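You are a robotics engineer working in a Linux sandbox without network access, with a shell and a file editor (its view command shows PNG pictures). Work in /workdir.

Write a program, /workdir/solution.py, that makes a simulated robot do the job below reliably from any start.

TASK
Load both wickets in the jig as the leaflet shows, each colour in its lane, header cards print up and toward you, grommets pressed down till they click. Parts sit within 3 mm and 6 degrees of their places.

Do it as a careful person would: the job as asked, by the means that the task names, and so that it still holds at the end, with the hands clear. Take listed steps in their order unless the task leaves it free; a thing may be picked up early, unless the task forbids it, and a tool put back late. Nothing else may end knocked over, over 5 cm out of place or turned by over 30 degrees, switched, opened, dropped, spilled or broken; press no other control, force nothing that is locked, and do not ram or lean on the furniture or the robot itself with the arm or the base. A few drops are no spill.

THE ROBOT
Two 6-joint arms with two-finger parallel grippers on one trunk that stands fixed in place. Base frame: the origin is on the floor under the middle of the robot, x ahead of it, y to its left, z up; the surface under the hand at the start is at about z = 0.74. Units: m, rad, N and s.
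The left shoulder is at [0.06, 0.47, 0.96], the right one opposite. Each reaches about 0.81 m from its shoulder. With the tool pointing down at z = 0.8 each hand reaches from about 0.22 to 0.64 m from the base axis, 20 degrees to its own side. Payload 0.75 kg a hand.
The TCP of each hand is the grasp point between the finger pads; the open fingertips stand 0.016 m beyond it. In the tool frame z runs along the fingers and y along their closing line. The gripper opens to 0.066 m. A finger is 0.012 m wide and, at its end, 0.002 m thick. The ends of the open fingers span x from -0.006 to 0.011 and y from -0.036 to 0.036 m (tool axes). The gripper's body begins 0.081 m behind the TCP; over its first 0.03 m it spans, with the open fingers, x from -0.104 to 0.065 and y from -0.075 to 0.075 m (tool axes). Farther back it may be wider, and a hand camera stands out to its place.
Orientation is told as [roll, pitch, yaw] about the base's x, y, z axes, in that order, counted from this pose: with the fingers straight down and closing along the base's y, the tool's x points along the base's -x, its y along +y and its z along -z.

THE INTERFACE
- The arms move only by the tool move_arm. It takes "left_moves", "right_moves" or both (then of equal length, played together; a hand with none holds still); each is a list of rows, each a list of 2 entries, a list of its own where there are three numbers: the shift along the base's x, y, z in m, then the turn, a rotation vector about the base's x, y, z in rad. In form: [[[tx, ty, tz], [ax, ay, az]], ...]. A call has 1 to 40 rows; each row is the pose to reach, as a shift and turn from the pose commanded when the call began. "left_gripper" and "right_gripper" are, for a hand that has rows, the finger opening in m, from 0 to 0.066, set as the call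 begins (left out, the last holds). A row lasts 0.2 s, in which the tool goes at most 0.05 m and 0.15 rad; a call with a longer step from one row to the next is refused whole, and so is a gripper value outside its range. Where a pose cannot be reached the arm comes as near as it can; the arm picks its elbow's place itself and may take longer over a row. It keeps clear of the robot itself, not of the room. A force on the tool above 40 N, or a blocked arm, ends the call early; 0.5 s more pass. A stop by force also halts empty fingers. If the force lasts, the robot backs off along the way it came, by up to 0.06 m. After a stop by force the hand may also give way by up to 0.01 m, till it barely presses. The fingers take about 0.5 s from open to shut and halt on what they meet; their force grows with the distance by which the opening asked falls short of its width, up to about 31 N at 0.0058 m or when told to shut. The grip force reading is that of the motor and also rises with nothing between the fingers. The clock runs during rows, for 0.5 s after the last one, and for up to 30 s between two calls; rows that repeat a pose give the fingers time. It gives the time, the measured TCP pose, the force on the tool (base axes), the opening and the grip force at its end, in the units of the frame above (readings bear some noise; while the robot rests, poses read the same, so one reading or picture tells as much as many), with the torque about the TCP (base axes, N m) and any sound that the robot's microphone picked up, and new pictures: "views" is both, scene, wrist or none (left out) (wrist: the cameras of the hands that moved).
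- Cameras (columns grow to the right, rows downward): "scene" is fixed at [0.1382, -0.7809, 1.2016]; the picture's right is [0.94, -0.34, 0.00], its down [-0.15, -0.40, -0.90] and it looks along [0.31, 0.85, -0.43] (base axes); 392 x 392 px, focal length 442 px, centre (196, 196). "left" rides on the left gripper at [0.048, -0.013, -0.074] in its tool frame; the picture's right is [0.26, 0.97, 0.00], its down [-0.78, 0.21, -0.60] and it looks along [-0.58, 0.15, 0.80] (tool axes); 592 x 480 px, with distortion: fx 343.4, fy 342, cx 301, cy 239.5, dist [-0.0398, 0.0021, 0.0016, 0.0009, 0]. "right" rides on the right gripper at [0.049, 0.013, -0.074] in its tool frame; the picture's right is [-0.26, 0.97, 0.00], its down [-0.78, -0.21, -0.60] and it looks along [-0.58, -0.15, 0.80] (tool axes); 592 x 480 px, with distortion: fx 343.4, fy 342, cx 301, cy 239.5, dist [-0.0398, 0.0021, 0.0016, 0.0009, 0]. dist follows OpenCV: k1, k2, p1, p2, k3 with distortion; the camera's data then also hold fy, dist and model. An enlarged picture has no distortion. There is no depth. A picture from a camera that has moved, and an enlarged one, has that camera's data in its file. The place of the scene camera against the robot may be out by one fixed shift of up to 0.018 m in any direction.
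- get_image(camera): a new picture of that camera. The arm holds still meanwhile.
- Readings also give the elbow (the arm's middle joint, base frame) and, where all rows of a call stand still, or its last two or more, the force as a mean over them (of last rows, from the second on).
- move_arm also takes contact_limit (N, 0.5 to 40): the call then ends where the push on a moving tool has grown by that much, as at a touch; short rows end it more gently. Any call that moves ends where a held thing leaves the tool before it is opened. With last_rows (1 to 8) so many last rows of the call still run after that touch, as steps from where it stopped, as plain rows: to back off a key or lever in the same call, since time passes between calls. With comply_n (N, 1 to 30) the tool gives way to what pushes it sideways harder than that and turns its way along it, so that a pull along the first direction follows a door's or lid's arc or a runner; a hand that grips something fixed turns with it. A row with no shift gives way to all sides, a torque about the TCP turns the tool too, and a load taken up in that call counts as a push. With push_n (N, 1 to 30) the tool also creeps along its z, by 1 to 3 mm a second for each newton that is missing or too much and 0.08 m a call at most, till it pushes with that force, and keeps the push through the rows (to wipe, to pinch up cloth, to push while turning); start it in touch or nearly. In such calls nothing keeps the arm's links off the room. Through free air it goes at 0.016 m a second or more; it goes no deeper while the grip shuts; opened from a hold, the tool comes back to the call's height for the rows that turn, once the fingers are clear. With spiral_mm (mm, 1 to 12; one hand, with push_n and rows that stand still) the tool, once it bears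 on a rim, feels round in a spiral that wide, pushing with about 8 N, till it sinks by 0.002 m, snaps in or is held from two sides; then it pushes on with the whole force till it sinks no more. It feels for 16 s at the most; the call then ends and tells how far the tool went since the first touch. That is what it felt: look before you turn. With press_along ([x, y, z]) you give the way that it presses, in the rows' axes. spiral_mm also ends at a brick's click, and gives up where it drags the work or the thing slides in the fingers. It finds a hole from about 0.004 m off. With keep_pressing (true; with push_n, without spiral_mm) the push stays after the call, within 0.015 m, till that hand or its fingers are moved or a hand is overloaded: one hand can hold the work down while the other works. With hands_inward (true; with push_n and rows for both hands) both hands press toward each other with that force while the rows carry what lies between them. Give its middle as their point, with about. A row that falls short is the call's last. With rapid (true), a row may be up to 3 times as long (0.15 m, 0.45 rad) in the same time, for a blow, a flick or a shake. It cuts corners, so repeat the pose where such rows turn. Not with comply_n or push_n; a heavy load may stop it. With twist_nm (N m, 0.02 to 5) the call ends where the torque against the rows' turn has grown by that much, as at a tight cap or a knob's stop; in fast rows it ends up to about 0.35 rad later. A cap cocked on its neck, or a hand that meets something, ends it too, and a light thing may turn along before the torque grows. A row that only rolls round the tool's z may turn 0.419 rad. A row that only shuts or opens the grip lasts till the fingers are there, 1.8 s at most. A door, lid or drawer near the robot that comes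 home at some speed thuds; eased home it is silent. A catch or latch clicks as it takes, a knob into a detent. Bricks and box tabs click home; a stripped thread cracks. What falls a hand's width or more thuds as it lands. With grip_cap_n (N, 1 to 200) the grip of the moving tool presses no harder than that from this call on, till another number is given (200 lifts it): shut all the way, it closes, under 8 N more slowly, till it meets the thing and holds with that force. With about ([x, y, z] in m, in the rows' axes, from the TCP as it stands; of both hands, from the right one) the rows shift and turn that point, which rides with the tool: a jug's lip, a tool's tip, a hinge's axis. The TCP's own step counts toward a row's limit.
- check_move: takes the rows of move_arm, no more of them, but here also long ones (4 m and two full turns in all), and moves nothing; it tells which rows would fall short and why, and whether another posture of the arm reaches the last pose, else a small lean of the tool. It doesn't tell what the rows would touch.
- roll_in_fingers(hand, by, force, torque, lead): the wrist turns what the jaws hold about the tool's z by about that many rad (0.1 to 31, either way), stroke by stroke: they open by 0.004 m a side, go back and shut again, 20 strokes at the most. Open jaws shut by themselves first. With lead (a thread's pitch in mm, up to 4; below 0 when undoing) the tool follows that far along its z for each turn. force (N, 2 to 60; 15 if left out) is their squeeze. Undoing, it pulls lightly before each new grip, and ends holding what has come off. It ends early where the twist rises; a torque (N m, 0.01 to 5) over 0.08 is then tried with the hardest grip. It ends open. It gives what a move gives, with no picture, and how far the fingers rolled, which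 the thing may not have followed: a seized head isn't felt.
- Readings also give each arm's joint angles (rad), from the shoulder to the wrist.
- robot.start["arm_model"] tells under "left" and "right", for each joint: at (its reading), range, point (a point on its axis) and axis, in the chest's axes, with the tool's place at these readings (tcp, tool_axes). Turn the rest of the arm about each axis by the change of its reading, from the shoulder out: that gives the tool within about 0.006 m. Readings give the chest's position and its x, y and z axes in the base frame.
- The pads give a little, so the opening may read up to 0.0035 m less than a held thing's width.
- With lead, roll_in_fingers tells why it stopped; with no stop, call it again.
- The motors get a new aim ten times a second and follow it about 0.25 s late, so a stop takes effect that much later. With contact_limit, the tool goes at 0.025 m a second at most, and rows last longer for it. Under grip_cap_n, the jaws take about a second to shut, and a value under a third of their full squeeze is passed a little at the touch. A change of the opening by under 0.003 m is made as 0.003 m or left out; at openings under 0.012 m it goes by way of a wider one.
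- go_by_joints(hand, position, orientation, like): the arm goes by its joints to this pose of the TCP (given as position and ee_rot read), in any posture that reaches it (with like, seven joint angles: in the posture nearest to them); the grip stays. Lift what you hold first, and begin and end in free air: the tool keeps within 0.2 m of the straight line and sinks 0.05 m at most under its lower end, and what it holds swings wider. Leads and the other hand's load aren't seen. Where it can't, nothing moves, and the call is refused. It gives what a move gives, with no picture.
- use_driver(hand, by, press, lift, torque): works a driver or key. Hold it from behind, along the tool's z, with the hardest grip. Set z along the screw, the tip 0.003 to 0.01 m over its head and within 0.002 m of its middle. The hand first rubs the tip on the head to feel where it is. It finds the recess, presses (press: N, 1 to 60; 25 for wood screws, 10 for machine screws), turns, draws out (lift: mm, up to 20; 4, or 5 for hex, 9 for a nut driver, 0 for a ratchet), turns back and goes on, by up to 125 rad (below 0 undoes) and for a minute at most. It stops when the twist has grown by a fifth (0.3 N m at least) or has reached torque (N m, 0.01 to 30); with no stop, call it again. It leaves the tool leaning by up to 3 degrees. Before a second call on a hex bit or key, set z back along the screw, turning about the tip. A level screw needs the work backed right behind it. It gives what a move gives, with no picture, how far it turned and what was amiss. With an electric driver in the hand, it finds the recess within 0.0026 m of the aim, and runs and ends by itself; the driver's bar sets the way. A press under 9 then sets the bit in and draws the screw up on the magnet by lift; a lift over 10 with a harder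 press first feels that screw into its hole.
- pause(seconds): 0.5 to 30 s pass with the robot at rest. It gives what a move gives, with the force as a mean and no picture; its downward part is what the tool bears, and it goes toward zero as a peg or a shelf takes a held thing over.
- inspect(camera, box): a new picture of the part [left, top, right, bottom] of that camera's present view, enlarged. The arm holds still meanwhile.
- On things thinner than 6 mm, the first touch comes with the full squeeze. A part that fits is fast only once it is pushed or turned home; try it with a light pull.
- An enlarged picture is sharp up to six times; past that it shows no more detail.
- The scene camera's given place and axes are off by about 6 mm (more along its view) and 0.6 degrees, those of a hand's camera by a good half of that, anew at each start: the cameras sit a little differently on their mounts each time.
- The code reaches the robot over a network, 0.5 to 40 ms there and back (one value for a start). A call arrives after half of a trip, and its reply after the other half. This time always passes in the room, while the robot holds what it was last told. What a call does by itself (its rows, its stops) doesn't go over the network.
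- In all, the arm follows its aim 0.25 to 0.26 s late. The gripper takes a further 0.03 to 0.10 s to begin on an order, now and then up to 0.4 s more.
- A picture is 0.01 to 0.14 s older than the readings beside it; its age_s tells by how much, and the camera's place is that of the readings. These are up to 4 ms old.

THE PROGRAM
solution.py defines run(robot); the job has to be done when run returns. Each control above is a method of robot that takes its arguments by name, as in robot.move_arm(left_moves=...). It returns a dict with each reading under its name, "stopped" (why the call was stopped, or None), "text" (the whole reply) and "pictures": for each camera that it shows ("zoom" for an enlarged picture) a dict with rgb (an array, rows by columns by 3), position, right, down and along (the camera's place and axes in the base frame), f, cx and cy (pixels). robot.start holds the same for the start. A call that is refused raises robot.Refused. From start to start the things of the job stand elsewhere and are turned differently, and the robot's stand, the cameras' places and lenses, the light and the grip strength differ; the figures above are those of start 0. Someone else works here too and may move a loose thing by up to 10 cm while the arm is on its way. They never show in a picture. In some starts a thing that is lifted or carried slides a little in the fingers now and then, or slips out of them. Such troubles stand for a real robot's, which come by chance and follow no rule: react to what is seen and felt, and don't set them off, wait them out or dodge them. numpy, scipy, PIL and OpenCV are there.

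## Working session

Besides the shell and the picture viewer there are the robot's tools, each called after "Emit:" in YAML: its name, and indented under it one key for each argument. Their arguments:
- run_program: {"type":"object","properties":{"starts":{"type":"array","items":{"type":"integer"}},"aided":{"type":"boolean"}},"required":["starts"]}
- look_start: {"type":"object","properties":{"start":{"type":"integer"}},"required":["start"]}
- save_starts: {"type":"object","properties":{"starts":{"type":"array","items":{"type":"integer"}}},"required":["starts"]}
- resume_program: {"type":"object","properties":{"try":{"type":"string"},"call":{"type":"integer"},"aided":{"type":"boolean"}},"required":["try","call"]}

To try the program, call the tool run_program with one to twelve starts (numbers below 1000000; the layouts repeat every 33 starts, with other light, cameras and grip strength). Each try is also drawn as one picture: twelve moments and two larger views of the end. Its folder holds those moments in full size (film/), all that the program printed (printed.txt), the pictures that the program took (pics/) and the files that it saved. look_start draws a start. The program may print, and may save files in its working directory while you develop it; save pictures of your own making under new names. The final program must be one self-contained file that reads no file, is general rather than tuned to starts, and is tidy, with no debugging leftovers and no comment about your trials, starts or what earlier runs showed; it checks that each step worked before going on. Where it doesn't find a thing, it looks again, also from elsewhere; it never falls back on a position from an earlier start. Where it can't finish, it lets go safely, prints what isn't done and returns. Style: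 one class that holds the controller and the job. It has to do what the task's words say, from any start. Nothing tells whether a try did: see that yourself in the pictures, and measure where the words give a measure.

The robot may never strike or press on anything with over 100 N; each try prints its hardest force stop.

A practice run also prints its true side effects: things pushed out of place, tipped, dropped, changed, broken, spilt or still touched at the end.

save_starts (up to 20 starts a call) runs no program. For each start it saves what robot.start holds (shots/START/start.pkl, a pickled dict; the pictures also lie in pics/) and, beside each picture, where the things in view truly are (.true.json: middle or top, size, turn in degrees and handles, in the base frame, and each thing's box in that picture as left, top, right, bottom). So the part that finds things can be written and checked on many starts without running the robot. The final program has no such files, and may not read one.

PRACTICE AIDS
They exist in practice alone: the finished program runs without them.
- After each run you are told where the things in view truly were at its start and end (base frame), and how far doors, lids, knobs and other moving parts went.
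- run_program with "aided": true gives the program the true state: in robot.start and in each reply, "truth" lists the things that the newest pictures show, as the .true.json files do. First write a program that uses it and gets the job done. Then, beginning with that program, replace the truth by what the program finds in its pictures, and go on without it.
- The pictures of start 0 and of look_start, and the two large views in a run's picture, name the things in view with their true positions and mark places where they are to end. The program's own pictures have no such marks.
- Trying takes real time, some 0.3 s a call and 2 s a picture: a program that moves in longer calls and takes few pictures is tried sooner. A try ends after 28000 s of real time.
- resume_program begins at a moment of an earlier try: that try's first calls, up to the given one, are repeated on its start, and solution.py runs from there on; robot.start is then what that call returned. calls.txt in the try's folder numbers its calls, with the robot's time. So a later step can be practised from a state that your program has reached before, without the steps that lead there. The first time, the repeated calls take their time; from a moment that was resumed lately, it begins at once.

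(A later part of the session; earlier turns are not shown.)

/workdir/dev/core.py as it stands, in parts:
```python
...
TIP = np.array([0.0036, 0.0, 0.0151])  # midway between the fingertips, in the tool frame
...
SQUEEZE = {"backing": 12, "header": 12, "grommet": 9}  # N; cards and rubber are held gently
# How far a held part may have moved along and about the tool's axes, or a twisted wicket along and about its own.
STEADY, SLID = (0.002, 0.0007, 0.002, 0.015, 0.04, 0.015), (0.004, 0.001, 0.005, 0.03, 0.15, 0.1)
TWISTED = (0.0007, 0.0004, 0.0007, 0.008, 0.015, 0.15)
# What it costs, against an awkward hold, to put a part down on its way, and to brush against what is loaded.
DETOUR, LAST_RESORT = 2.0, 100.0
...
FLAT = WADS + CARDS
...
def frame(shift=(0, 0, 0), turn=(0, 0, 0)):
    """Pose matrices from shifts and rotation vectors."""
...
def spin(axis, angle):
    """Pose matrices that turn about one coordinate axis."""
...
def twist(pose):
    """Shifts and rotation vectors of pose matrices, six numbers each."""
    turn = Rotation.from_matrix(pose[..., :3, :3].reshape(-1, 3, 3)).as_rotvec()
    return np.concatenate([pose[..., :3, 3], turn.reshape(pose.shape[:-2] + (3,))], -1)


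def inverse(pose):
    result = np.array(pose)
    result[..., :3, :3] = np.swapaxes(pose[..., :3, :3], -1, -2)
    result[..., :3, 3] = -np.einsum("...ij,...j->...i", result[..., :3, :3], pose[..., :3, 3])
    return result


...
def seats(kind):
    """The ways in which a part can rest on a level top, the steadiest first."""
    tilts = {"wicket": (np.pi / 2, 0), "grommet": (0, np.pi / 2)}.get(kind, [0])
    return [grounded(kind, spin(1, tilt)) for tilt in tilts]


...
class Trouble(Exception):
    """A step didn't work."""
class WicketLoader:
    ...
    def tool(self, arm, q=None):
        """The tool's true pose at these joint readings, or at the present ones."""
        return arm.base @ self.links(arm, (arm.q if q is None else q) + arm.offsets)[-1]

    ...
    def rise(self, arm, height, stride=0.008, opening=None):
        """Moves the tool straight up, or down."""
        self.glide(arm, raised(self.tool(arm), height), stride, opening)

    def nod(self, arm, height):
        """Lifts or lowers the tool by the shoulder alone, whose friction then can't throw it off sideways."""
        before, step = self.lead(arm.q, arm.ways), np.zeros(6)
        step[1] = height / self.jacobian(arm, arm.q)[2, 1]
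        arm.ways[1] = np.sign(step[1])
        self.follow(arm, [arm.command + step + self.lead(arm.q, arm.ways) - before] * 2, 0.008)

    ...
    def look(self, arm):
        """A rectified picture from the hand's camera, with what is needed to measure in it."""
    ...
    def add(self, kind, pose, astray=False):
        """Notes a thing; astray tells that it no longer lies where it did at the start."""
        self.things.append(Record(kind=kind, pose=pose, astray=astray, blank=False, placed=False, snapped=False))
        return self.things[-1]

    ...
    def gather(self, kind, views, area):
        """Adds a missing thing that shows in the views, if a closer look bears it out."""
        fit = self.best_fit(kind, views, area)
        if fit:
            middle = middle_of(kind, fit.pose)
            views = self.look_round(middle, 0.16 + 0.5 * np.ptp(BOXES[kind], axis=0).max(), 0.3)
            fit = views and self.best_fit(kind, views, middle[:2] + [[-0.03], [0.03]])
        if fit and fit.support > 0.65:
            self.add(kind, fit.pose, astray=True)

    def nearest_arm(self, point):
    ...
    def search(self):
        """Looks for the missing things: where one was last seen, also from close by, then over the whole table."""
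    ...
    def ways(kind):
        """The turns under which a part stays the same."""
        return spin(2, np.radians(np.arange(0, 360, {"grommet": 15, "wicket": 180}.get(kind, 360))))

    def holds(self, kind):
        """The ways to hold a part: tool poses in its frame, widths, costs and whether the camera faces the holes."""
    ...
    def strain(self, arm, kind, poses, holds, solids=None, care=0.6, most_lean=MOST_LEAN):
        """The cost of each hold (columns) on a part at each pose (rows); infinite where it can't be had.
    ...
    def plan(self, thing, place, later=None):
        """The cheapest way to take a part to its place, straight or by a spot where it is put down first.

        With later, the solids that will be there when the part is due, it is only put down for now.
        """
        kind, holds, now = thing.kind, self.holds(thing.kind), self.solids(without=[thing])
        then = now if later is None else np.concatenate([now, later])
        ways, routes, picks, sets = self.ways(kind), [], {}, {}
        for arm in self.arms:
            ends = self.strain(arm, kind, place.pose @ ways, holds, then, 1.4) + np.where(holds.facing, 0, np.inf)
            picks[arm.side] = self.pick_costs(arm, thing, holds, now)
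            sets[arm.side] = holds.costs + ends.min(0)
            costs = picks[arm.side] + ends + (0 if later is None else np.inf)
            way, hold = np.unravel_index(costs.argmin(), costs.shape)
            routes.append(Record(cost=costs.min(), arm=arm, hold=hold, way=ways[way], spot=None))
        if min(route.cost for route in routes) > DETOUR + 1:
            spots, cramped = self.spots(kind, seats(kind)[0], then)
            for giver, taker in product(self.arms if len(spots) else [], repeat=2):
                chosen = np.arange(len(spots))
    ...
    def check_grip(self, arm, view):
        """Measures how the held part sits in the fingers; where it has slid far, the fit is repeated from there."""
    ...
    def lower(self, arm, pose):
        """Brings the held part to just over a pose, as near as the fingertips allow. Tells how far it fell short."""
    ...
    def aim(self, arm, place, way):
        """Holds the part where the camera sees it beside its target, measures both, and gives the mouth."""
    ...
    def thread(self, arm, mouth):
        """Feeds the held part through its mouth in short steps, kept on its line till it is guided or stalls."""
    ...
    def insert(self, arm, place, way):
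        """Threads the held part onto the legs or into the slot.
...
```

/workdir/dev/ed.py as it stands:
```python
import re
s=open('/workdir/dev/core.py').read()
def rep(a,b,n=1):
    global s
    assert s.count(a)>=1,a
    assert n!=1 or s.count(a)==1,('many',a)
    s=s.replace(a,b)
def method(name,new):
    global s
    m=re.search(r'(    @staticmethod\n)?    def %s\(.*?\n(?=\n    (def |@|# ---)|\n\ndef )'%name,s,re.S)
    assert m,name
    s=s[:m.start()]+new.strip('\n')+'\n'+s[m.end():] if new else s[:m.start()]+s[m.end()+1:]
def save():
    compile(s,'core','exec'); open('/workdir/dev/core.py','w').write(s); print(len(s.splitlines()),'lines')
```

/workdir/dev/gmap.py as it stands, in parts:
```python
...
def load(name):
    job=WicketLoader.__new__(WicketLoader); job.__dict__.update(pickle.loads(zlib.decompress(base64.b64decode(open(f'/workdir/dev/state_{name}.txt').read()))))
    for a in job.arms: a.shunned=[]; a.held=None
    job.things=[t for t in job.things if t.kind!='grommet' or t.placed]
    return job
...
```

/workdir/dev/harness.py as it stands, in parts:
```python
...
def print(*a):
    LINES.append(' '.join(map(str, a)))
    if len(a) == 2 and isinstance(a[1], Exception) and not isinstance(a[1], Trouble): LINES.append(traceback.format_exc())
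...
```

```bash
cd /workdir && sed -n 1420,1890p dev/core.py
```

```text
        return mottle(-0.014) > min(2.2 * mottle(0.009), 0.03)

    def reach(self, route):
        """Measures a part from close by and brings the fingers to its hold, but no deeper than what lies under them."""
        arm, thing, hold = route.arm, route.thing, route.hold
        clear = apply(thing.pose, corners(BOXES[thing.kind]))[:, 2].max() - apply(thing.pose @ hold, TIP)[2] + 0.02
        opening = self.widest(raised(thing.pose @ hold, clear), self.gape(route.width))
        self.go_over(arm, raised(thing.pose @ hold, clear + 0.01), opening)
        for doubt in (0.003, 0.001):
            self.settle(arm, raised(thing.pose @ hold, clear))
            view = self.confirm(arm, thing, doubt)
        if thing.kind == "header" and not thing.blank and not self.shows_print(view, thing):
            thing.blank = True
            raise Trouble("a header lies print down")
        tips = apply(thing.pose @ hold, finger_blocks(self.gape(route.width))[:2, ::2].reshape(-1, 3))
        pose = raised(thing.pose @ hold, max((ground(tips, self.solids()) - tips[:, 2]).max() - 0.0005, 0))
        self.set_fingers(arm, self.gape(route.width))
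        self.approach(arm, raised(pose, 0.005), TIP, 0.0008)
        self.sink(arm, pose, TIP)

    def grasp(self, route):
        """Shuts the fingers on a part."""
        arm, thing = route.arm, route.thing
        self.reach(route)
        self.set_fingers(arm, 0, SQUEEZE.get(thing.kind, 12))
        for _ in range(3):
            if arm.opening > route.width + 0.002:  # the fingertips drag on what lies under them
                self.nod(arm, 0.0007)
        if thing.kind not in SQUEEZE:
            self.set_fingers(arm, 0)
        least = 0.012 if thing.kind == "grommet" else route.width  # a grommet may turn between the pads
        if not least - 0.0045 < arm.opening < route.width + 0.002:
            self.forget(thing)
            raise Trouble(f"the fingers missed the {thing.kind}")
        arm.grip = inverse(self.tool(arm)) @ thing.pose
        arm.grip[1, 3] = inverse(route.hold)[1, 3]
        arm.held, arm.width = thing, arm.opening

    def ways_out(self, thing, fixed):
        """Level shifts clear of the fixed solids: first those after which a part is best taken, then into the open."""
        kind, holds = thing.kind, self.holds(thing.kind)
        pose = levelled(kind, thing.pose) if kind in FLAT else thing.pose
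        shifts = grid(np.linspace(-0.04, 0.04, 9), np.linspace(-0.04, 0.04, 9), [0])
        spheres = self.part_spheres(kind, pose)
        stages = [frame(share * shifts + (0, 0, 0.001)) for share in (0, 0.2, 0.5, 0.8, 1.1)]
        gaps, all_gaps = (np.array([self.clearance(stage, spheres, solids, floor=-1) for stage in stages])
                          for solids in (fixed, self.solids(without=[thing])))
        costs = [holds.costs + self.strain(arm, kind, frame(0.7 * shifts) @ pose, holds, fixed) for arm in self.arms]
        costs = np.min(costs, (0, 2)) + 10 * length(shifts) + 2 * (all_gaps.min(0) < gaps.min(0) - 0.001)
        openness = 3 * np.minimum(gaps[-1], 0.03) + length(shifts) + self.random.random(len(shifts)) / 50
        costs = np.minimum(costs, 50 - openness)
        usable = (gaps.min(0) >= np.minimum(gaps[0], 0.0005)) & shifts.any(1)
        return shifts[usable][np.argsort(costs[usable])]

    @staticmethod
    def purchase(thing, way):
        """Where the shut fingertips come down to move a part that way, and how far they go before it follows."""
        if thing.kind in FLAT:
            return apply(thing.pose, BOXES[thing.kind].mean(0) * (1, 1, 2)), 0.0
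        if thing.kind == "grommet":
            return middle_of(thing.kind, thing.pose) - 0.016 * way - (0, 0, 0.003), 0.006
        along = way @ thing.pose[:3, 2]  # the wire is pushed by its bar or by the inside of a leg
        height, slack = (-0.011, 0.007) if along > 0.7 else (0.015, 0.007) if along < -0.7 else (0.035, 0.013)
        return apply(thing.pose, (0, 0, height)), slack

    def stroke(self, thing, shift):
        """The route of the shut fingertips that moves a part by a shift and keeps them off what is loaded."""
        way, solids = shift / length(shift), self.solids(without=[thing])
        spot, slack = self.purchase(thing, way)
        yaws, leans = np.radians(grid(np.arange(0, 360, 15), np.arange(-40, 41, 10))).T
        tools = frame(spot) @ spin(2, yaws) @ spin(1, -leans) @ DOWN @ frame(-TIP)
        stages = np.outer(np.linspace(0, 1, 5), shift + slack * way)
        heights = ground(spot + stages, solids)
        stages[:, 2] = np.minimum(heights - heights[0], 0)
        gaps = self.clearance(frame(stages[:, None]) @ tools, self.hand_spheres(0), self.loaded(), floor=-1).min(0)
        costs = np.where(gaps > 0.002, 0.005 / np.maximum(gaps, 0.002), np.inf)
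        pushes = Record(poses=inverse(thing.pose) @ tools, widths=np.zeros(len(tools)), costs=costs)
        return Record(**vars(self.grasp_for(thing, pushes, solids)), shift=shift, run_up=slack * way)

    def shove(self, route, light):
        """Drags a part that the fingers can't get round into the open, with their shut tips pressed down.

        The light things may be swept along; they are looked for anew.
        """
        arm, thing = route.arm, route.thing
        self.reach(route)
        start = frame(route.run_up) @ self.tool(arm)
        for _ in range(4):
            rest = self.miss(arm, frame(route.shift) @ start, TIP)[:3] * (1, 1, 0) @ arm.base[:3, :3]
            if length(rest) > 0.005 and np.hypot(*self.reply[arm.side + "_wrist_force"][:2]) < 16:
                rows = [[(share * rest).tolist(), [0, 0, 0]] for share in np.clip(np.linspace(-0.3, 1, 20), 0, 1)]
                self.read(self.robot.move_arm(**{arm.side + "_moves": rows}, push_n=4))
        self.anchor(arm)
        thing.pose = frame(self.miss(arm, start, TIP)[:3] * (-1, -1, 0)) @ thing.pose
        self.let_go(arm)
        for other in light:
            spheres = self.part_spheres(other.kind, np.eye(4))
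            if self.clearance(other.pose[None], spheres, solids_of([thing]), floor=-1) < 0:
                self.forget(other)
        self.confirm(arm, thing, 0.01)

    def pick(self, route):
        """Takes a part up and measures how it sits in the fingers."""
        self.grasp(route)
        self.rise(route.arm, 0.035, 0.005)
        self.check_grip(route.arm, self.look(route.arm))

    def check_grip(self, arm, view):
        """Measures how the held part sits in the fingers; where it has slid far, the fit is repeated from there."""
        thing, tool = arm.held, self.tool(arm, view.q)
        force = self.reply[arm.side + "_grip_force"] * (thing.kind == "grommet")
        for _ in range(3):
            squash = inverse(arm.grip) @ np.diag([1, 1 - SQUASH * force, 1, 1]) @ arm.grip
            slips = [(STEADY, tool @ frame(TIP)), (SLID, tool @ frame(TIP))]
            if thing.kind == "wicket":
                slips.append((TWISTED, thing.pose @ frame((0, 0, apply(inverse(arm.grip), TIP)[2]))))
            fits = [self.locate(thing.kind, thing.pose @ squash, [view], *slip, [thing]) for slip in slips]
            fit = max(fits, key=lambda fit: fit.merit + 0.04 * fit.count * (fit is fits[0]))
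            if fit.support < 0.5:
                raise Trouble(f"the {thing.kind} doesn't show in the fingers")
            last, thing.pose = thing.pose, fit.pose @ np.linalg.inv(squash)
            arm.grip, slip = inverse(tool) @ thing.pose, twist(inverse(last) @ thing.pose)
            if fit is fits[0] or length(slip[:3]) < 0.005 and length(slip[3:]) < 0.07:
                return

    def lower(self, arm, pose):
        """Brings the held part to just over a pose, as near as the fingertips allow. Tells how far it fell short."""
        tips = apply(pose @ inverse(arm.grip), finger_blocks(arm.opening)[:2].reshape(-1, 3))
        bottom = apply(pose, corners(BOXES[arm.held.kind]))[:, 2].min()
        pose = raised(pose, max(bottom - tips[:, 2].min(), 0)) @ inverse(arm.grip)
        middle = apply(arm.grip, BOXES[arm.held.kind].mean(0))
        self.glide(arm, raised(pose, 0.003), 0.004)
        for _ in range(6):
            self.trim(arm, pose, middle, 0.0007, 5)
            if self.miss(arm, pose, middle)[2] > -0.002:
                break
            self.nod(arm, -0.002)
        return -self.miss(arm, pose, middle)[2]

    def press(self, arm, pose):
        """Pushes the held grommet down on its line, harder step by step, and tells whether it snapped home."""
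        point, snaps = arm.grip[:3, 3], self.snaps
        push = -2 * self.jacobian(arm, arm.q, point)[2] / STIFFNESS  # 2 N more
        self.set_fingers(arm, 0)
        for _ in range(20):
            self.follow(arm, [arm.command + push + self.correction(arm, pose, point)] * 2, 0.004)
            if self.snaps > snaps or self.reply[arm.side + "_wrist_force"][2] > 32:
                break
        arm.ways = np.zeros(6)
        self.follow(arm, [arm.q + self.lead(arm.q, arm.ways)] * 2, 0.01)
        self.trim(arm, pose, point, 0.0005, 6)
        return self.snaps > snaps

    def let_go(self, arm):
        """Opens the fingers and draws them up clear of the part."""
        arm.held = None
        self.set_fingers(arm, self.gape(arm.opening + 0.002))
        self.nod(arm, 0.006)
        self.rise(arm, 0.045)
        self.set_fingers(arm, self.widest(self.tool(arm), min(arm.opening, OPEN)))

    def put_down(self, arm, spot):
        """Puts the held part down at a free spot."""
        self.go_over(arm, raised(spot, 0.03) @ inverse(arm.grip))
        with suppress(Trouble):
            self.check_grip(arm, self.look(arm))
        self.settle(arm, raised(spot, 0.012) @ inverse(arm.grip))
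        self.lower(arm, spot)
        thing = arm.held
        self.let_go(arm)
        thing.pose, thing.astray = spot, True
        self.confirm(arm, thing, 0.002)

    def set_aside(self, arm):
        """Puts the held part down wherever it can be taken up afresh."""
        thing, solids = arm.held, self.solids(without=[arm.held])
        attitude = seats(thing.kind)[0] if thing.kind in FLAT else thing.pose
        spots, costs = self.spots(thing.kind, grounded(thing.kind, attitude), solids)
        hold = Record(poses=inverse(arm.grip)[None], widths=np.array([arm.opening]))
        costs += self.strain(arm, thing.kind, spots, hold, solids)[:, 0]
        if np.min(costs, initial=np.inf) == np.inf:
            costs = length(spots[:, :3, 3] - thing.pose[:3, 3])
        self.rise(arm, max(0.1 - thing.pose[2, 3], 0))
        self.put_down(arm, spots[costs.argmin()])

    def measure_wicket(self, lane, view):
        """Measures how a wicket stands in its slot, from all views since it was last touched."""
        lane.views.append(view)
        guess, spread = lane.wicket.pose, (0.0007, 0.0005, 0.0007, 0.02, 0.04, 0.02)
        fit = self.locate("wicket", guess, lane.views, spread, guess, [lane.wicket])
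        if fit.support > 0.5 and fit.count > 10:
            lane.wicket.pose = fit.pose

    def mouth(self, place, way):
        """The pose at which a part begins to go onto the legs or into the slot."""
        if place.kind == "wicket":
            return raised(place.pose, JIG_TOP - SLOT_FLOOR) @ way
        wicket = place.lane.wicket.pose
        turn = wrap(2 * heading(wicket)) / 2
        leg = (place.pose[1, 3] - place.lane.y) * np.sign(wicket[1, 1])
        return frame(apply(wicket, (0, leg, BOXES["wicket"][1, 2])), (0, 0, turn)) @ way

    def aim(self, arm, place, way):
        """Holds the part where the camera sees it beside its target, measures both, and gives the mouth."""
        kind, mouth = place.kind, self.mouth(place, way)
        ahead = -(mouth @ inverse(arm.grip))[:3, 0] * (1, 1, 0)
        ahead /= length(ahead)
        if kind in FLAT:
            height = max(mouth[2, 3] - 0.014 - BOXES[kind][1, 2], place.pose[2, 3] + 0.012)
            beside = frame((0, 0, height - mouth[2, 3]) - 0.032 * ahead) @ mouth
        else:
            beside = frame(0.014 * ahead + (0, 0, 0.008)) @ mouth
        self.go_over(arm, raised(beside, mouth[2, 3] + 0.02 - beside[2, 3]) @ inverse(arm.grip))
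        self.settle(arm, beside @ inverse(arm.grip))
        view = self.look(arm)
        self.check_grip(arm, view)
        if kind == "wicket":
            spread = (0.001, 0.001, 0.0007, 0.002, 0.002, 0.003)
            fit = self.locate("jig", np.eye(4), [view], spread, mouth, self.of_kind("jig"))
            return fit.pose @ mouth if fit.support > 0.6 else mouth
        self.measure_wicket(place.lane, view)
        mouth = self.mouth(place, way)
        self.rise(arm, mouth[2, 3] + 0.012 - arm.held.pose[2, 3])
        return mouth

    def thread(self, arm, mouth):
        """Feeds the held part through its mouth in short steps, kept on its line till it is guided or stalls."""
        pose, point = mouth @ inverse(arm.grip), arm.grip[:3, 3]
        self.settle(arm, raised(pose, 0.008), point)
        arc = arm.base[:3, :3] @ self.jacobian(arm, arm.q, point)[:3, 1]
        aimed = np.inf
        for _ in range(20):
            height = -self.miss(arm, pose, point)[2]
            if height < -0.006 or height > aimed + 0.009:
                return
            aimed = min(aimed, height) - 0.002
            if height > -0.002:
                line = frame(arc / arc[2] * (height + 0.001)) @ pose
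                self.trim(arm, line, point, 0.0005 + 0.1 * max(height - 0.002, 0), 8 if height > 0.001 else 1)
            self.nod(arm, -0.002)

    def insert(self, arm, place, way):
        """Threads the held part onto the legs or into the slot.

        Where it stalls, the height of the touch tells how far the camera misjudged its distance, and it
        is tried again, a little to each side. A wicket's distance is so unsure that it has to go down fully.
        """
        wire, bias = place.kind == "wicket", np.zeros(3)
        turned, doubt = ([(0, 0, 1), (0, 0, -1)], 0.007) if wire else ([], 0.003)
        shifted = [(1, 0, 0), (-1, 0, 0), (0, 1, 0), (0, -1, 0), (2, 0, 0), (-2, 0, 0)]
        for ahead, aside, turn in [(0, 0, 0), (0, 0, 0), *turned, *shifted]:
            mouth = self.aim(arm, place, way)
            offset = 0.0013 * self.tool(arm)[:3, :2] @ (ahead, aside) * (1, 1, 0)
            self.thread(arm, frame(bias + offset) @ mouth @ spin(2, 0.07 * turn))
            place.lane.views = []
            view = self.look(arm)
            self.check_grip(arm, view)
            height, sight = (arm.held.pose - mouth)[2, 3], (arm.held.pose - view.camera)[:3, 3]
            if height < -0.0045 and not (wire and self.lower(arm, place.pose @ way) > 0.008):
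                return
            bias = sight / min(sight[2], -0.05) * np.clip(height + 0.0007, -doubt, doubt)
            self.nod(arm, 0.012)
            self.rise(arm, 0.012)
        raise Trouble(f"the {place.kind} doesn't go in")

    @staticmethod
    def is_threaded(thing, place):
        """Whether a part is on the legs, or in the slot, of an open place."""
        top = JIG_TOP if place.kind == "wicket" else SLOT_FLOOR + BOXES["wicket"][1, 2]
        play = 0.005 if place.kind == "grommet" else 0.007
        return (thing.kind == place.kind and not place.thing and thing.pose[2, 3] < top - 0.003
                and thing.pose[2, 2] > 0.9 and length((thing.pose - place.pose)[:2, 3]) < play)

    @staticmethod
    def misfit(thing, place):
        """How far a part's middle is from where it belongs."""
        return length(middle_of(thing.kind, thing.pose) - middle_of(place.kind, place.pose))

    def seat(self, arm, place):
        """Lowers the threaded part home, presses a grommet till it snaps, lets go, and measures how it sits."""
        thing, poses = arm.held, place.pose @ self.ways(place.kind)
        pose = poses[np.argmin(abs(wrap(heading(poses) - heading(thing.pose))))]
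        self.lower(arm, pose)
        if thing.kind == "grommet" and not thing.snapped:
            thing.snapped = self.press(arm, pose @ inverse(arm.grip))
        self.let_go(arm)
        thing.pose, place.tries = pose, place.tries + 1
        views = [self.look(arm), self.look_at(arm, middle_of(thing.kind, pose), 0.18, -0.7 * arm.outward, 0.1)]
        place.lane.views = [view for view in views if view]
        fit = self.fit_anyhow(thing.kind, pose, place.lane.views, 0.003 if thing.kind == "wicket" else 0.0015, [thing])
        if fit.support > 0.4:
            thing.pose = fit.pose
        elif not thing.snapped:
            self.forget(thing)
            raise Trouble(f"the {thing.kind} doesn't show in its place")
        if thing.kind == "wicket":
            place.lane.wicket = thing
        home = self.misfit(thing, place) < 0.0025 and thing.snapped == (thing.kind == "grommet")
        if home or place.tries >= 3:
            thing.placed, place.thing = True, thing

    # ---------------------------------------------------------------- the job

    def read_lanes(self, views):
        """Lays out the places of all parts in the leaflet's order; the labels tell each lane's colour."""
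        def blueness(y):
            shares = grid(np.linspace(0.1, 0.9, 5), np.linspace(0.1, 0.9, 9), [0])
            spots = LABEL[0] + shares * (LABEL[1] - LABEL[0]) + (0, y, 0)
            return sum(values_at(view, self.likeness(view, "blue") - self.likeness(view, "pink"), spots).sum()
                       for view in views)

        blue = max((LANE_Y, -LANE_Y), key=blueness)
        self.lanes = [Record(y=y, colour=colour, wicket=None, views=[]) for y, colour in zip((blue, -blue), WADS)]
        self.places, height = [], SLOT_FLOOR
        for layer in ("wicket", "backing", "wad", "wad", "header", "grommet"):
            for lane, leg in product(self.lanes, (LEG_Y, -LEG_Y) if layer == "grommet" else (0,)):
                kind = lane.colour if layer == "wad" else layer
                pose = frame((0, lane.y + leg, height))
                self.places.append(Record(kind=kind, lane=lane, pose=pose, thing=None, tries=0))
            height = JIG_TOP if layer == "wicket" else height + BOXES[kind][1, 2]

    def get_ready(self):
        """Calibrates both arms and finds all things."""
        views = []
        for arm in self.arms:
            self.anchor(arm)
        for arm in self.arms:
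            views += self.prepare_arm(arm) + self.overview(arm)
        self.add("pedestal", self.arms[0].base @ frame((0, 0, TABLE_Z)))
        self.read_lanes(views)
        self.find_leaflet(views)
        for y in (0, 0.15, -0.15):
            if not self.of_kind("leaflet"):
                views += self.look_round(np.array([0.1, y, 0]), 0.4, 0)
                self.find_leaflet(views)
        self.survey(views, TABLE, self.missing())
        self.check_holders()

    def recover(self):
        """Frees the hands after a trouble."""
        for arm in self.arms:
            if arm.held and arm.opening < arm.width / 2:
                self.lose(arm)
            if arm.held and not any(self.is_threaded(arm.held, place) for place in self.places):
                self.set_aside(arm)
            elif arm.opening < OPEN - 0.003:
                self.let_go(arm)

    def persist(self, step, *arguments):
        """Repeats a step till it tells that it is done; a posture in which it went wrong is shunned from then on."""
        for _ in range(20):
            try:
                self.recover()
                self.search()
                if step(*arguments):
                    return
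            except self.failures as trouble:
                print("Trouble:", trouble)
                self.active.shunned.append(self.active.q)
        raise Trouble("too many troubles")

    def free(self, thing):
        """Brings a part that can't be taken to its place from where it lies into a better position."""
        route = self.grasp_for(thing, self.makeshift_holds(thing), self.solids(without=[thing]))
        light = [other for other in self.loose("grommet") if other is not thing]
        for shift in self.ways_out(thing, self.solids(without=[thing, *light])) if route.cost > LAST_RESORT else ():
            stroke = self.stroke(thing, shift)
            if stroke.cost < np.inf:
                return self.shove(stroke, light)
        if route.cost == np.inf:
            self.forget(thing)
            raise Trouble(f"the {thing.kind} can't be reached")
        self.pick(route)
        self.set_aside(route.arm)

    def turn_over(self, thing):
        """Tips a header that lies print down past its edge and lets it fall on its other face."""
        kind, holds, solids = thing.kind, self.holds(thing.kind), self.solids(without=[thing])
        spots, cramped = self.spots(kind, seats(kind)[0], solids)
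        spots = spots[np.argsort(cramped)[:400]] @ inverse(seats(kind)[0])
        spots = np.concatenate([raised(spots, height) @ grounded(kind, spin(1, tilt))
                                for height, tilt in product((0.015, 0.04), (1.9, -1.9))])
        picks = [self.strain(arm, kind, thing.pose[None], holds, solids)[0] for arm in self.arms]
        costs = np.array([pick + self.strain(arm, kind, spots, holds, solids, 0.2, 1.3)
                          for arm, pick in zip(self.arms, picks)])
        if costs.min() == np.inf:
            return self.free(thing)
        arm, spot, hold = np.unravel_index(np.argmin(costs + 40 * spots[:, 2, 3:]), costs.shape)
        self.pick(Record(arm=self.arms[arm], thing=thing, hold=holds.poses[hold], width=holds.widths[hold]))
        self.put_down(self.arms[arm], spots[spot])

    def fetch_grommet(self):
        """Brings one far grommet near. True when there is none."""
        route = self.far_grommet()
        if route:
            self.pick(route)
            self.put_down(route.arm, route.spot)
        return not route

    def fill(self, place):
        """Does the next step toward having a part in a place. True when it is in."""
        for thing in self.loose(place.kind):
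            if self.is_threaded(thing, place):
                route = self.grasp_for(thing, self.holds(thing.kind), self.solids(without=[thing]))
                self.grasp(route)
                self.seat(route.arm, place)
                return thing.placed
        route = self.choose(place)
        if route.thing.blank:
            self.turn_over(route.thing)
        elif route.cost == np.inf:
            self.free(route.thing)
        elif route.spot is None:
            self.pick(route)
            self.insert(route.arm, place, route.way)
            self.seat(route.arm, place)
        else:
            self.pick(route)
            self.put_down(route.arm, route.spot)
        return route.thing.placed

    def review(self):
        """Measures the uppermost parts, the headers and the grommets, once more."""
        for lane in self.lanes:
            target = np.array([-0.01, lane.y, 0.06])
            views = [self.look_at(self.nearest_arm(target), target, 0.2, yaw, -0.1) for yaw in (-0.6, 0.6)]
            views = [view for view in views if view]
            for place in self.places[-6:]:
                if place.lane is lane and views:
                    fit = self.fit_anyhow(place.kind, place.thing.pose, views, 0.0007, [place.thing])
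                    if fit.support > 0.7 and fit.count > 30:
                        place.thing.pose = fit.pose
                    elif fit.support < 0.3 and fit.count > 30:
                        place.thing = None

    def report(self):
        """Prints what isn't done."""
        faults = [] if self.places else ["nothing is loaded"]
        for place in self.places:
            name = f"the {place.kind} at height {place.pose[2, 3]:.3f} m in the {place.lane.colour} lane"
            if not place.thing:
                faults.append(f"{name} is missing")
            elif self.misfit(place.thing, place) > 0.003:
                faults.append(f"{name} is {1000 * self.misfit(place.thing, place):.0f} mm off")
            elif place.kind == "grommet" and not place.thing.snapped:
                faults.append(f"{name} didn't click")
        print("Not done: " + "; ".join(faults) if faults else "Done: both wickets are loaded.")

    def run(self):
        """Does the whole job and takes the hands away."""
        try:
            self.get_ready()
            for place in self.places:
                if place.kind != "grommet":
                    self.persist(self.fetch_grommet)
                self.persist(self.fill, place)
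            self.review()
        except self.failures as trouble:
            print("Giving up:", trouble)
            with suppress(*self.failures):
                self.recover()
        for arm in self.arms:
            with suppress(*self.failures):
                self.park(arm)
        self.report()


def run(robot):
    WicketLoader(robot).run()
```

```bash
cd /workdir && cat dev/gstat2.py && cat dev/harness.py | head -150 && ls dev && cat dev/e2.py
```

```text
import sys; sys.path.insert(0,'/workdir/dev')
from replay import *
import re
rows=[]
for d in sorted(glob.glob('/workdir/runs/0[3-9]*')):
    run=os.path.basename(d)
    if run<sys.argv[1] or not os.path.exists(d+'/log.pkl') or run.endswith('start60'): continue
    D=pickle.load(open(d+'/log.pkl','rb')); log=D['log']; pick=''; k=0
    for line in open(d+'/dev.txt'):
        if 'PICK' in line: pick=line.strip(); k=0
        if ' thread x' in line and 'PICK grom' in pick:
            n=int(re.search(r'\[(\d+)\]',line)[1])+1; k+=1
            F=[f for f in D['fits'] if f['kind']=='grommet' and f['views'][-1][0]==n]
            if not F: continue
            kin=float(line.split()[-1][:-1]); nxt=log[n+1][1]; side='left' if ' l c' in pick else 'right'
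            up=nxt[side+'_moves'][-1][0][2]>0
            tilt=lambda f:np.degrees(np.arccos(abs(f['pose'][2,2])))
            rows.append((up,k,run,int(re.search(r' l(-?\d+)',pick)[1]),kin,[(round(f['support'],2),round(f['pose'][2,3]*1e3-87,1),round(tilt(f))) for f in F[:2]],tilt(F[min(1,len(F)-1)])))
for r in rows:
    if r[0] or r[-1]>7: print('STALL' if r[0] else 'in',*r[1:-1])
ok=[r for r in rows if not r[0]]
print(len(ok),'kin',np.percentile([r[4] for r in ok],[50,90,99,100]),'tilt',np.percentile([r[-1] for r in ok],[50,90,99]).round(1))
for lo in range(-50,50,10):
    s=[r[0] for r in rows if r[1]==1 and lo<=r[3]<lo+10]
    if s: print(lo,len(s),sum(s),end=' | ')


# ======================= DEV HARNESS =======================
import pickle, time, traceback, sys
np.set_printoptions(precision=4, suppress=True, linewidth=200)
class Tap:
    """logs all calls; pictures are stored in the run's pics folder anyway"""
    def __init__(s, robot):
        s._r = robot; s.start = robot.start; s.Refused = robot.Refused; s.log = [('start', {}, s.strip(robot.start))]
    def strip(s, r):
        d = dict(r); d['pictures'] = {k: {a: b for a, b in p.items() if a != 'rgb'} for k, p in r.get('pictures', {}).items()}
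        return d
    def __getattr__(s, name):
        f = getattr(s._r, name)
        def g(**k):
            try: r = f(**k)
            except s.Refused as e:
                s.log.append((name, k, {'refused': str(e)})); print('REFUSED', name, e); raise
            s.log.append((name, k, s.strip(r)))
            if r.get('stopped'): print('  [%d] STOPPED' % (len(s.log) - 1), r['stopped'])
            odd = [x[:120] for x in r.get('text', '').split('\n') if x and not x.startswith(('left', 'right', 'chest', 'time', 'truth', 'stopped', 'stops so far', 'force stops', 'taken', 'heard: snap'))]
            if odd: print('  [%d] TEXT' % (len(s.log) - 1), odd)
            return r
        return g
def draw(view, kind, pose, solids=np.zeros((0, 6, 4)), im=None, col=(0, 255, 0)):
    if im is None: im = np.ascontiguousarray(np.clip(view.image * (0.6 + 0.4 * view.free[..., None]), 0, 255).astype('u1'))
    P, D = WicketLoader.visible_edges(view, kind, pose, solids, 5)
    for u in project(view, apply(inverse(view.camera) @ pose, P)):
        if abs(u).max() < 2000: cv2.circle(im, (int(u[0] + .5), int(u[1] + .5)), 0, col, -1)
    return im
def desc(r):
    h=r.hold; x=-h[:3,0]; tip=apply(h,TIP)
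    yaw=np.degrees(np.arctan2(-h[0,1],h[1,1])); lean=np.degrees(np.arcsin(x[2]))
    return '%s %s c%.1f y%.0f l%.0f at(%.0f,%.0f,%.0f)%s'%(r.thing.kind[:4],r.arm.side[0],r.cost,yaw,lean,*(tip*1e3),'' if r.spot is None else ' VIA(%.0f,%.0f,%.0f,%.0f)'%(*(r.spot[:3,3]*1e3),np.degrees(heading(r.spot))))
def six(T):
    d=twist(T); return '(%.1f %.1f %.1f|%.1f %.1f %.1f)'%(*(d[:3]*1e3),*np.degrees(d[3:]))
class Dev(WicketLoader):
    verbose = True
    fits = None
    def n(s): return len(s.robot.log) - 1
    def look(s, arm):
        v = super().look(arm); v.n = s.n(); return v
    def locate(s, kind, guess, views, spread, *a, **k):
        t = time.time(); f = super().locate(kind, guess, views, spread, *a, **k)
        if s.fits is None: s.fits = []
        s.fits.append(dict(kind=kind, guess=guess, pose=f.pose, support=f.support, views=[(v.n, v.arm.side, v.camera.copy(), v.focal, v.centre) for v in views]))
        if s.verbose:
            print('  [%d] #%d %s %s s%.2f n%d c%.1f %s' % (s.n(), len(s.fits) - 1, sys._getframe(1).f_code.co_name[:9], kind[:4], f.support, f.count, f.colour, six(inverse(guess) @ f.pose)))
        return f
    def truth_of(s, thing):
        if getattr(s, 'slot', None) is None: s.slot = inverse(s.arms[0].base)[:3, 3]; s.slot = np.array([0.48 if s.slot[0] < 0.505 else 0.53, round(s.slot[1] / 0.05) * 0.05, 0.74])
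        key = {'holder': 'holder', 'leaflet': 'leaflet', 'rest': 'rest'}.get(thing.kind, thing.kind)
        c = s.slot + middle_of(thing.kind, thing.pose)
        for l in s.robot.log[::-1]:
            if l[2].get('pictures'):
                T = [t for t in l[2].get('truth') or [] if key in t['name']]
                if T:
                    t = min(T, key=lambda t: length(c - t['centre'])); return 'true%s y%.0f t%.0f' % (((t['centre'] - c) * 1e3).round(), t['yaw'] + 90, t['tilt'])
                return ''
        return ''
    def add(s, kind, pose, astray=False):
        t = super().add(kind, pose, astray)
        if astray: print('  [%d] FOUND' % s.n(), kind, (middle_of(kind, pose) * 1e3).round(), 'y%.0f t%.0f' % (np.degrees(heading(pose)), np.degrees(np.arccos(pose[2, 2]))), s.truth_of(t))
        return t
    def best_fit(s, kind, views, area):
        t = time.time(); n = len(s.fits or []); f = super().best_fit(kind, views, area)
        print('  [%d] best_fit %s %.0fs #%d' % (s.n(), kind, time.time() - t, n), ' '.join('%.2f' % f['support'] for f in s.fits[n:]), '-> %.2f' % f.support if f else '')
        s.extra = getattr(s, 'extra', None) or []
        s.extra.append(dict(kind=kind, area=area, views=[(v.n, v.arm.side, v.q, v.opening) for v in views], things=[dict(vars(t)) for t in s.things], places=[(p.kind, p.pose) for p in s.places if not p.thing],
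                            arms=[{k: getattr(a, k) for k in ('base', 'offsets', 'mount', 'table_colour')} for a in s.arms]))
        return f
    def fill(s, place):
        s.verbose = place.kind in VERBOSE; s.at = [p is place for p in s.places].index(True)
        return super().fill(place)
    def travel(s, arm, goal, opening=None):
        drops = s.__dict__.setdefault('drops', {k: list(v) for k, v in globals().get('DROPS', {}).items()}); at = getattr(s, 'at', None)
        if arm.held and drops.get(at):
            share = drops[at].pop(0); follow = s.follow
            def cut(arm, wp, stride, opening):
                wp = np.array(wp); path = np.vstack([np.linspace(a, b, 20) for a, b in zip(wp, wp[1:])])
                d = np.cumsum(np.append(0, length(np.diff(s.tool(arm, path)[:, :2, 3], axis=0)) + 1e-5))
                follow(arm, list(path[:max(2, np.searchsorted(d, share * d[-1]))][::5]), stride)
            s.follow = cut
            try: super().travel(arm, goal, opening)
            finally: del s.follow
            print('  [%d] DROP' % s.n(), arm.held.kind, (middle_of(arm.held.kind, arm.held.pose) * 1e3).round())
            s.set_fingers(arm, min(arm.opening + 0.012, OPEN)); s.set_fingers(arm, 0)
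            raise Trouble('dropped')
        super().travel(arm, goal, opening)
    def grasp(s, r):
        print('[%d] PICK' % s.n(), desc(r) if hasattr(r, 'spot') else 'AGAIN ' + r.thing.kind); return super().grasp(r)
    def shows_print(s, view, header):
        r = super().shows_print(view, header)
        spots = grid(np.linspace(-0.016, -0.012, 5), np.linspace(-0.018, 0.018, 73), [BOXES["header"][1, 2]])
        pixels = project(view, apply(inverse(view.camera) @ header.pose, spots)).reshape(5, -1, 2)
        shades = np.log(sample(view.image, pixels)[..., 0] + 4)
        print("  [%d] PRINT %.3f %.2f" % (s.n(), np.percentile(abs(shades - cv2.blur(shades, (9, 1))), 60), sample(view.free, pixels).mean()))
        if globals().get('FLIP') and not getattr(s, 'flipped', 0): s.flipped = 1; return False
        return r
    def put_down(s, arm, spot):
        print('  [%d] put_down' % s.n(), six(spot)); super().put_down(arm, spot)
    def shove(s, route, light):
        thing = route.thing; p = thing.pose; print('[%d] SHOVE' % s.n(), route.shift * 1e3); super().shove(route, light); print('  [%d] shoved' % s.n(), six(inverse(p) @ thing.pose))
    def seat(s, arm, place):
        t = arm.held; super().seat(arm, place); f = s.fits[-1]
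        print('  [%d] seated' % s.n(), ((middle_of(t.kind, t.pose) - middle_of(t.kind, place.pose)) * 1e3).round(1), 's%.2f' % f['support'], s.truth_of(t), 'snap' * t.snapped)
    def thread(s, arm, mouth):
        n = s.n(); super().thread(arm, mouth)
        print('  [%d] thread x%d (%.1f %.1f %.1f)' % (s.n(), s.n() - n, *((arm.held.pose - mouth)[:3, 3] * 1e3)))
    def lower(s, arm, pose):
        n = s.n(); r = super().lower(arm, pose)
        if s.verbose or r > 0.003: print('  [%d] lower x%d (%.1f %.1f %.1f)' % (s.n(), s.n() - n, *((arm.held.pose - pose)[:3, 3] * 1e3)), s.reply[arm.side + '_wrist_force'])
        return r
    def follow(s, arm, *a, **k):
        super().follow(arm, *a, **k); who = sys._getframe(1).f_code.co_name
        if s.verbose and who == 'press' or who == 'shove': print('  [%d] %s' % (s.n(), who), ((arm.held.pose[:3, 3] if arm.held else apply(s.tool(arm), TIP)) * 1e3).round(1), s.reply[arm.side + '_wrist_force'])
    def read(s, reply):
        r = super().read(reply)
        if sys._getframe(1).f_code.co_name == 'shove': print('  [%d] shove' % s.n(), (apply(s.tool(s.active), TIP) * 1e3).round(1), s.reply[s.active.side + '_wrist_force'])
        return r
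    def set_fingers(s, arm, o, *a):
        super().set_fingers(arm, o, *a)
        if s.verbose and o == 0: print('  [%d] shut %.1f mm %.0f N' % (s.n(), arm.opening * 1e3, s.reply[arm.side + '_grip_force']))
_print = print; LINES = []
def print(*a):
    LINES.append(' '.join(map(str, a)))
    if len(a) == 2 and isinstance(a[1], Exception) and not isinstance(a[1], Trouble): LINES.append(traceback.format_exc())
def restore(tap):
    import base64, zlib
    states = [pickle.loads(zlib.decompress(base64.b64decode(x))) for x in STATE]
    state = min(states, key=lambda d: sum(length(a.q - np.array(tap.start[a.side + '_joint angles'])[a.joints] * a.signs) for a in d['arms']))
    job = Dev.__new__(Dev); job.__dict__.update(state); job.robot = tap; job.failures = (Trouble, tap.Refused, ValueError, IndexError, cv2.error); job.drops = {}; job.flipped = 1
    for arm in job.arms: arm.rectify = Dev.describe_arm(arm.side, job.start0).rectify
    job.read(tap.start); job.get_ready = lambda: None
    fill = job.fill; job.fill = lambda place: bool(place.thing) or fill(place)
    return job
def run(robot):
    tap = Tap(robot); job = restore(tap) if 'STATE' in globals() else Dev(tap); t = time.time(); LINES.clear()
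    try: experiment(job)
    except Exception: print(traceback.format_exc()); _print(LINES[-1][-600:])
    finally:
        if type(robot).__name__ == 'Fake': _print('\n'.join(LINES))
    _print('real %.0f s' % (time.time() - t), [x[:70] for x in LINES if x.startswith(('Trouble', 'Giving', 'Not done', 'Done'))][:8])
    if type(robot).__name__ != 'Fake':
        open('dev.txt', 'w').write('\n'.join(LINES) + '\n')
        pickle.dump(dict(log=tap.log, fits=job.fits, extra=getattr(job, 'extra', None)), open('log.pkl', 'wb'))
    return job
a1.py
a10.py
a11.py
a12.py
a13.py
a14.py
a2.py
a3.py
a4.py
a5.py
a6.py
a7.py
a8.py
a9.py
b1.py
b2.py
b3.py
ba.py
build.py
calls.py
ckpt.py
collect.py
core.py
core_before_tidy.py
core_v1.py
core_v2.py
crop.py
dry.py
dry2.py
e1.py
e10.py
e11.py
e12.py
e2.py
e3.py
e4.py
e5.py
e6.py
e7.py
e8.py
e9.py
ed.py
ends.py
exp_head.py
final_v1.py
fit005.pkl
fit_007_start14_left.pkl
fit_007_start14_right.pkl
fit_007_start2_left.pkl
fit_007_start2_right.pkl
fit_007_start6_left.pkl
fit_007_start6_right.pkl
fit_007_start9_left.pkl
fit_007_start9_right.pkl
gmap.py
gstat.py
gstat2.py
harness.py
jigs.json
judge.py
kin.py
leaf.png
lseq.py
m_left.png
m_right.png
m_scene.png
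mont.py
moved.py
replay.py
seq.py
sf.py
state_026_start0_527.txt
state_031_start1_528.txt
state_034_start2_686.txt
state_036_start23_74.txt
state_036_start25_554.txt
state_036_start32_265.txt
state_045_start104_151.txt
state_047_start38_121.txt
state_047_start45_100.txt
state_050_start49_796.txt
state_050_start49_836.txt
state_050_start60_119.txt
state_050_start60_896.txt
state_050_start60_915.txt
state_050_start64_1015.txt
stats.py
t.png
t1.py
t10.py
t11.py
t12.py
t13.py
t14.py
t15.py
t16.py
t17.py
t18.py
t19.py
t2.pkl
t2.png
t2.py
t20.py
t21.py
t22.py
t23.py
t3.py
t4.py
t5.py
t6.py
t7.py
t8.py
t9.py
t_a.png
tidy.py
util.py
w2.py
w3.py
w4.py
w4b.py
w5.pkl
w5.py
wick.py
wick_033_start2.pkl
wick_033_start3.pkl
wick_033_start4.pkl
wick_033_start5.pkl
wick_033_start6.pkl
wick_033_start7.pkl
wick_033_start8.pkl
wick_033_start9.pkl
VERBOSE = ()
class Enough(BaseException): pass
def experiment(job):
    job.verbose = False; old = job.recover; job.patience = 25
    def recover():
        if sum('SHOVE' in x or x.startswith('Trouble') for x in LINES) > 9: raise Enough
        old()
    job.recover = recover
    with suppress(Enough): job.run()
    job.robot.get_image(camera='scene')
```

```bash
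cd /workdir && cat > dev/gstat3.py <<'E'
import sys; sys.path.insert(0,'/workdir/dev')
from replay import *
import re
from core import twist, inverse
n=0
for d in sorted(glob.glob('/workdir/runs/0[3-9]*')):
    run=os.path.basename(d)
    if run<sys.argv[1] or not os.path.exists(d+'/log.pkl'): continue
    D=pickle.load(open(d+'/log.pkl','rb')); F=D['fits'] or []
    thr={int(re.search(r'\[(\d+)\]',l)[1])+1 for l in open(d+'/dev.txt') if ' thread x' in l}
    for a,b in zip(F,F[1:]):
        if a['kind']==b['kind']==sys.argv[2] and len(a['views'])==1 and a['views'][0][0]==b['views'][0][0] and np.allclose(a['guess'],b['guess']):
            n+=1
            if b['support']-a['support']>0.1 and a['views'][0][0] not in thr:
                cam=b['views'][0][2]; s=(inverse(cam)@b['pose'])[:3,3]-(inverse(cam)@b['guess'])[:3,3]
                print(run,a['views'][0][0],'%.2f %.2f'%(a['support'],b['support']),(s*1e3).round(1),np.degrees(np.linalg.norm(twist(inverse(b['guess'])@b['pose'])[3:5])).round())
print(n)
E
python dev/gstat3.py 035 grommet | tail -40
```

```text
035_start13 912 0.83 0.94 [-0.1  0.1  0.1] 1.0
035_start19 780 0.65 0.81 [-0.3 -0.2 -2. ] 5.0
057_start85 883 0.48 0.82 [-0.9  0.2 -0.1] 2.0
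632
```

```bash
cd /workdir && cp dev/core.py dev/core_v3.py && cat > /tmp/ed1.py <<'E'
import sys; sys.path.insert(0,'/workdir/dev')
from ed import *
rep('''# How far a held part may have moved along and about the tool's axes, or a twisted wicket along and about its own.
STEADY, SLID = (0.002, 0.0007, 0.002, 0.015, 0.04, 0.015), (0.004, 0.001, 0.005, 0.03, 0.15, 0.1)
TWISTED = (0.0007, 0.0004, 0.0007, 0.008, 0.015, 0.15)
''','''# How far a held part may have moved along and about the tool's axes, or a twisted wicket along and about its own.
STEADY, SLID = (0.002, 0.0007, 0.002, 0.015, 0.04, 0.015), (0.004, 0.001, 0.005, 0.03, 0.15, 0.1)
COCKED, TWISTED = (0.0015, 0.0007, 0.0015, 0.03, 0.2, 0.03), (0.0007, 0.0004, 0.0007, 0.008, 0.015, 0.15)
''')
rep('''            slips = [(STEADY, tool @ frame(TIP)), (SLID, tool @ frame(TIP))]
''','''            slips = [(spread, tool @ frame(TIP)) for spread in (STEADY, COCKED if thing.kind == "grommet" else SLID)]
''')
method('insert','''    def insert(self, arm, place, way):
        """Threads the held part onto the legs or into the slot.

        Where it stalls, the height of the touch tells how far the camera misjudged its distance, and it
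        is tried again, a little to each side. A wicket's distance is so unsure that it has to go down fully.
        A grommet that a stall has cocked in the fingers is given up, to be taken afresh.
        """
        wire, rubber, bias = place.kind == "wicket", place.kind == "grommet", np.zeros(3)
        turned, doubt = ([(0, 0, 1), (0, 0, -1)], 0.007) if wire else ([], 0 if rubber else 0.003)
        offsets = [(0, 0, 0), (0, 0, 0), *turned, (1, 0, 0), (-1, 0, 0), (0, 1, 0), (0, -1, 0), (2, 0, 0), (-2, 0, 0)]
        for _ in offsets:
            mouth, (ahead, aside, turn) = self.aim(arm, place, way), offsets[place.stalls % len(offsets)]
            offset = 0.0013 * self.tool(arm)[:3, :2] @ (ahead, aside) * (1, 1, 0)
            self.thread(arm, frame(bias + offset) @ mouth @ spin(2, 0.07 * turn))
            place.lane.views = []
            view = self.look(arm)
            self.check_grip(arm, view)
            height, sight = (arm.held.pose - mouth)[2, 3], (arm.held.pose - view.camera)[:3, 3]
            if height < -0.0045 and not (wire and self.lower(arm, place.pose @ way) > 0.008):
                return
            bias = sight / min(sight[2], -0.05) * np.clip(height + 0.0007, -doubt, doubt)
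            place.stalls += 1
            self.nod(arm, 0.012)
            self.rise(arm, 0.012)
            if rubber and arm.held.pose[2, 2] < np.cos(0.08):
                break
        raise Trouble(f"the {place.kind} doesn't go in")
''')
rep('thing=None, tries=0))','thing=None, stalls=0, tries=0))')
rep('''        attitude = seats(thing.kind)[0] if thing.kind in FLAT else thing.pose
''','''        upright = thing.kind in FLAT or thing.kind == "grommet" and thing.pose[2, 2] > 0.7
        attitude = seats(thing.kind)[0] if upright else thing.pose
''')
rep('''        ways, routes, picks, sets = self.ways(kind), [], {}, {}
        for arm in self.arms:
            ends = self.strain(arm, kind, place.pose @ ways, holds, then, 1.4) + np.where(holds.facing, 0, np.inf)
''','''        ways, care, routes, picks, sets = self.ways(kind), 3 if kind == "grommet" else 1.4, [], {}, {}
        for arm in self.arms:
            ends = self.strain(arm, kind, place.pose @ ways, holds, then, care) + np.where(holds.facing, 0, np.inf)
''')
rep('''        if fit and fit.support > 0.65:
            self.add(kind, fit.pose, astray=True)
''','''        if fit and (fit.support > 0.65 or kind == "grommet" and fit.shown > 0.6):
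            self.add(kind, fit.pose, astray=True)
''')
save()
E
python /tmp/ed1.py && awk 'length>120' dev/core.py; grep -n "best_fit grommet" runs/057_start85/dev.txt | head -20; grep -h "confirm\|isn't where" runs/05*/dev.txt | sort | uniq -c | head
```

```text
1893 lines
41:  [636] best_fit grommet 5s #185 0.41 0.57 0.64 0.78 -> 0.64
42:  [642] best_fit grommet 2s #189 0.34 0.43 0.61 -> 0.61
43:  [648] best_fit grommet 3s #192 0.18 0.46 0.71 -> 0.71
44:  [654] best_fit grommet 3s #195 0.30 0.42 0.64 -> 0.64
45:  [660] best_fit grommet 5s #198 0.19 0.53 0.56 0.48 -> 0.53
46:  [666] best_fit grommet 2s #202 0.36 0.51 0.66 -> 0.66
62:  [949] best_fit grommet 4s #254 0.26 0.63 0.66 -> 0.66
63:  [955] best_fit grommet 2s #257 0.32 0.61 0.61 -> 0.61
64:  [961] best_fit grommet 3s #260 0.24 0.51 0.53 -> 0.53
65:  [967] best_fit grommet 2s #263 0.26 0.56 0.62 -> 0.62
66:  [973] best_fit grommet 4s #266 0.30 0.60 0.70 -> 0.70
67:  [979] best_fit grommet 2s #269 0.23 0.59 0.57 -> 0.59
68:  [985] best_fit grommet 5s #272 0.55 0.60 0.46 0.00 0.65 0.71 0.59 -> 0.60
69:  [992] best_fit grommet 3s #279 0.44 0.32 0.29 0.00 0.43 0.43 
70:  [999] best_fit grommet 4s #285 0.47 0.00 0.00 0.00 0.79 0.84 0.88 
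71:  [1005] best_fit grommet 4s #292 0.77 0.00 0.00 0.00 0.59 0.54 0.53 
72:  [1012] best_fit grommet 4s #299 0.00 0.50 0.38 0.00 0.49 0.45 
73:  [1018] best_fit grommet 4s #305 0.00 0.51 0.51 0.79 0.84 0.52 
74:  [1025] best_fit grommet 5s #311 0.00 0.00 0.00 0.00 0.57 0.56 0.61 
75:  [1031] best_fit grommet 4s #318 0.00 1.00 0.53 0.81 
      2 Trouble: the blue isn't where it was
     26 Trouble: the grommet isn't where it was
      1 Trouble: the pink isn't where it was
```

```bash
cd /workdir && for f in $(grep -l "grommet isn't where" runs/05[4-7]*/dev.txt); do echo $f; grep -B3 "grommet isn't where" $f | cut -c1-130 | head -24; done | head -90
```

```text
runs/057_start70/dev.txt
  [857] best_fit grommet 2s #230 0.26 0.73 0.47 -> 0.73
  [857] FOUND grommet [  30. -136.    6.] y-20 t9 true[-1.  1.  0.] y150 t0
[857] PICK grom r c0.6 y45 l5 at(0,0,7)
Trouble: the grommet isn't where it was
runs/057_start85/dev.txt
  [903] thread x19 (-1.7 -0.8 -7.8)
  [940] seated [-3.2 -1.9 -3.5] s0.41 true[  5.  32. -32.] y0 t91 
[940] PICK AGAIN grommet
Trouble: the grommet isn't where it was
runs/057_start93/dev.txt
  [869] best_fit grommet 2s #240 0.25 0.51 0.65 -> 0.65
  [869] FOUND grommet [119. -69.   5.] y-88 t85 true[ 3. -2.  2.] y2 t90
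[869] PICK AGAIN grommet
Trouble: the grommet isn't where it was
--
  [1084] best_fit grommet 2s #364 0.24 0.45 0.68 -> 0.68
  [1084] FOUND grommet [122. -69.   7.] y-89 t85 true[-0. -2.  0.] y2 t90
[1084] PICK AGAIN grommet
Trouble: the grommet isn't where it was
```

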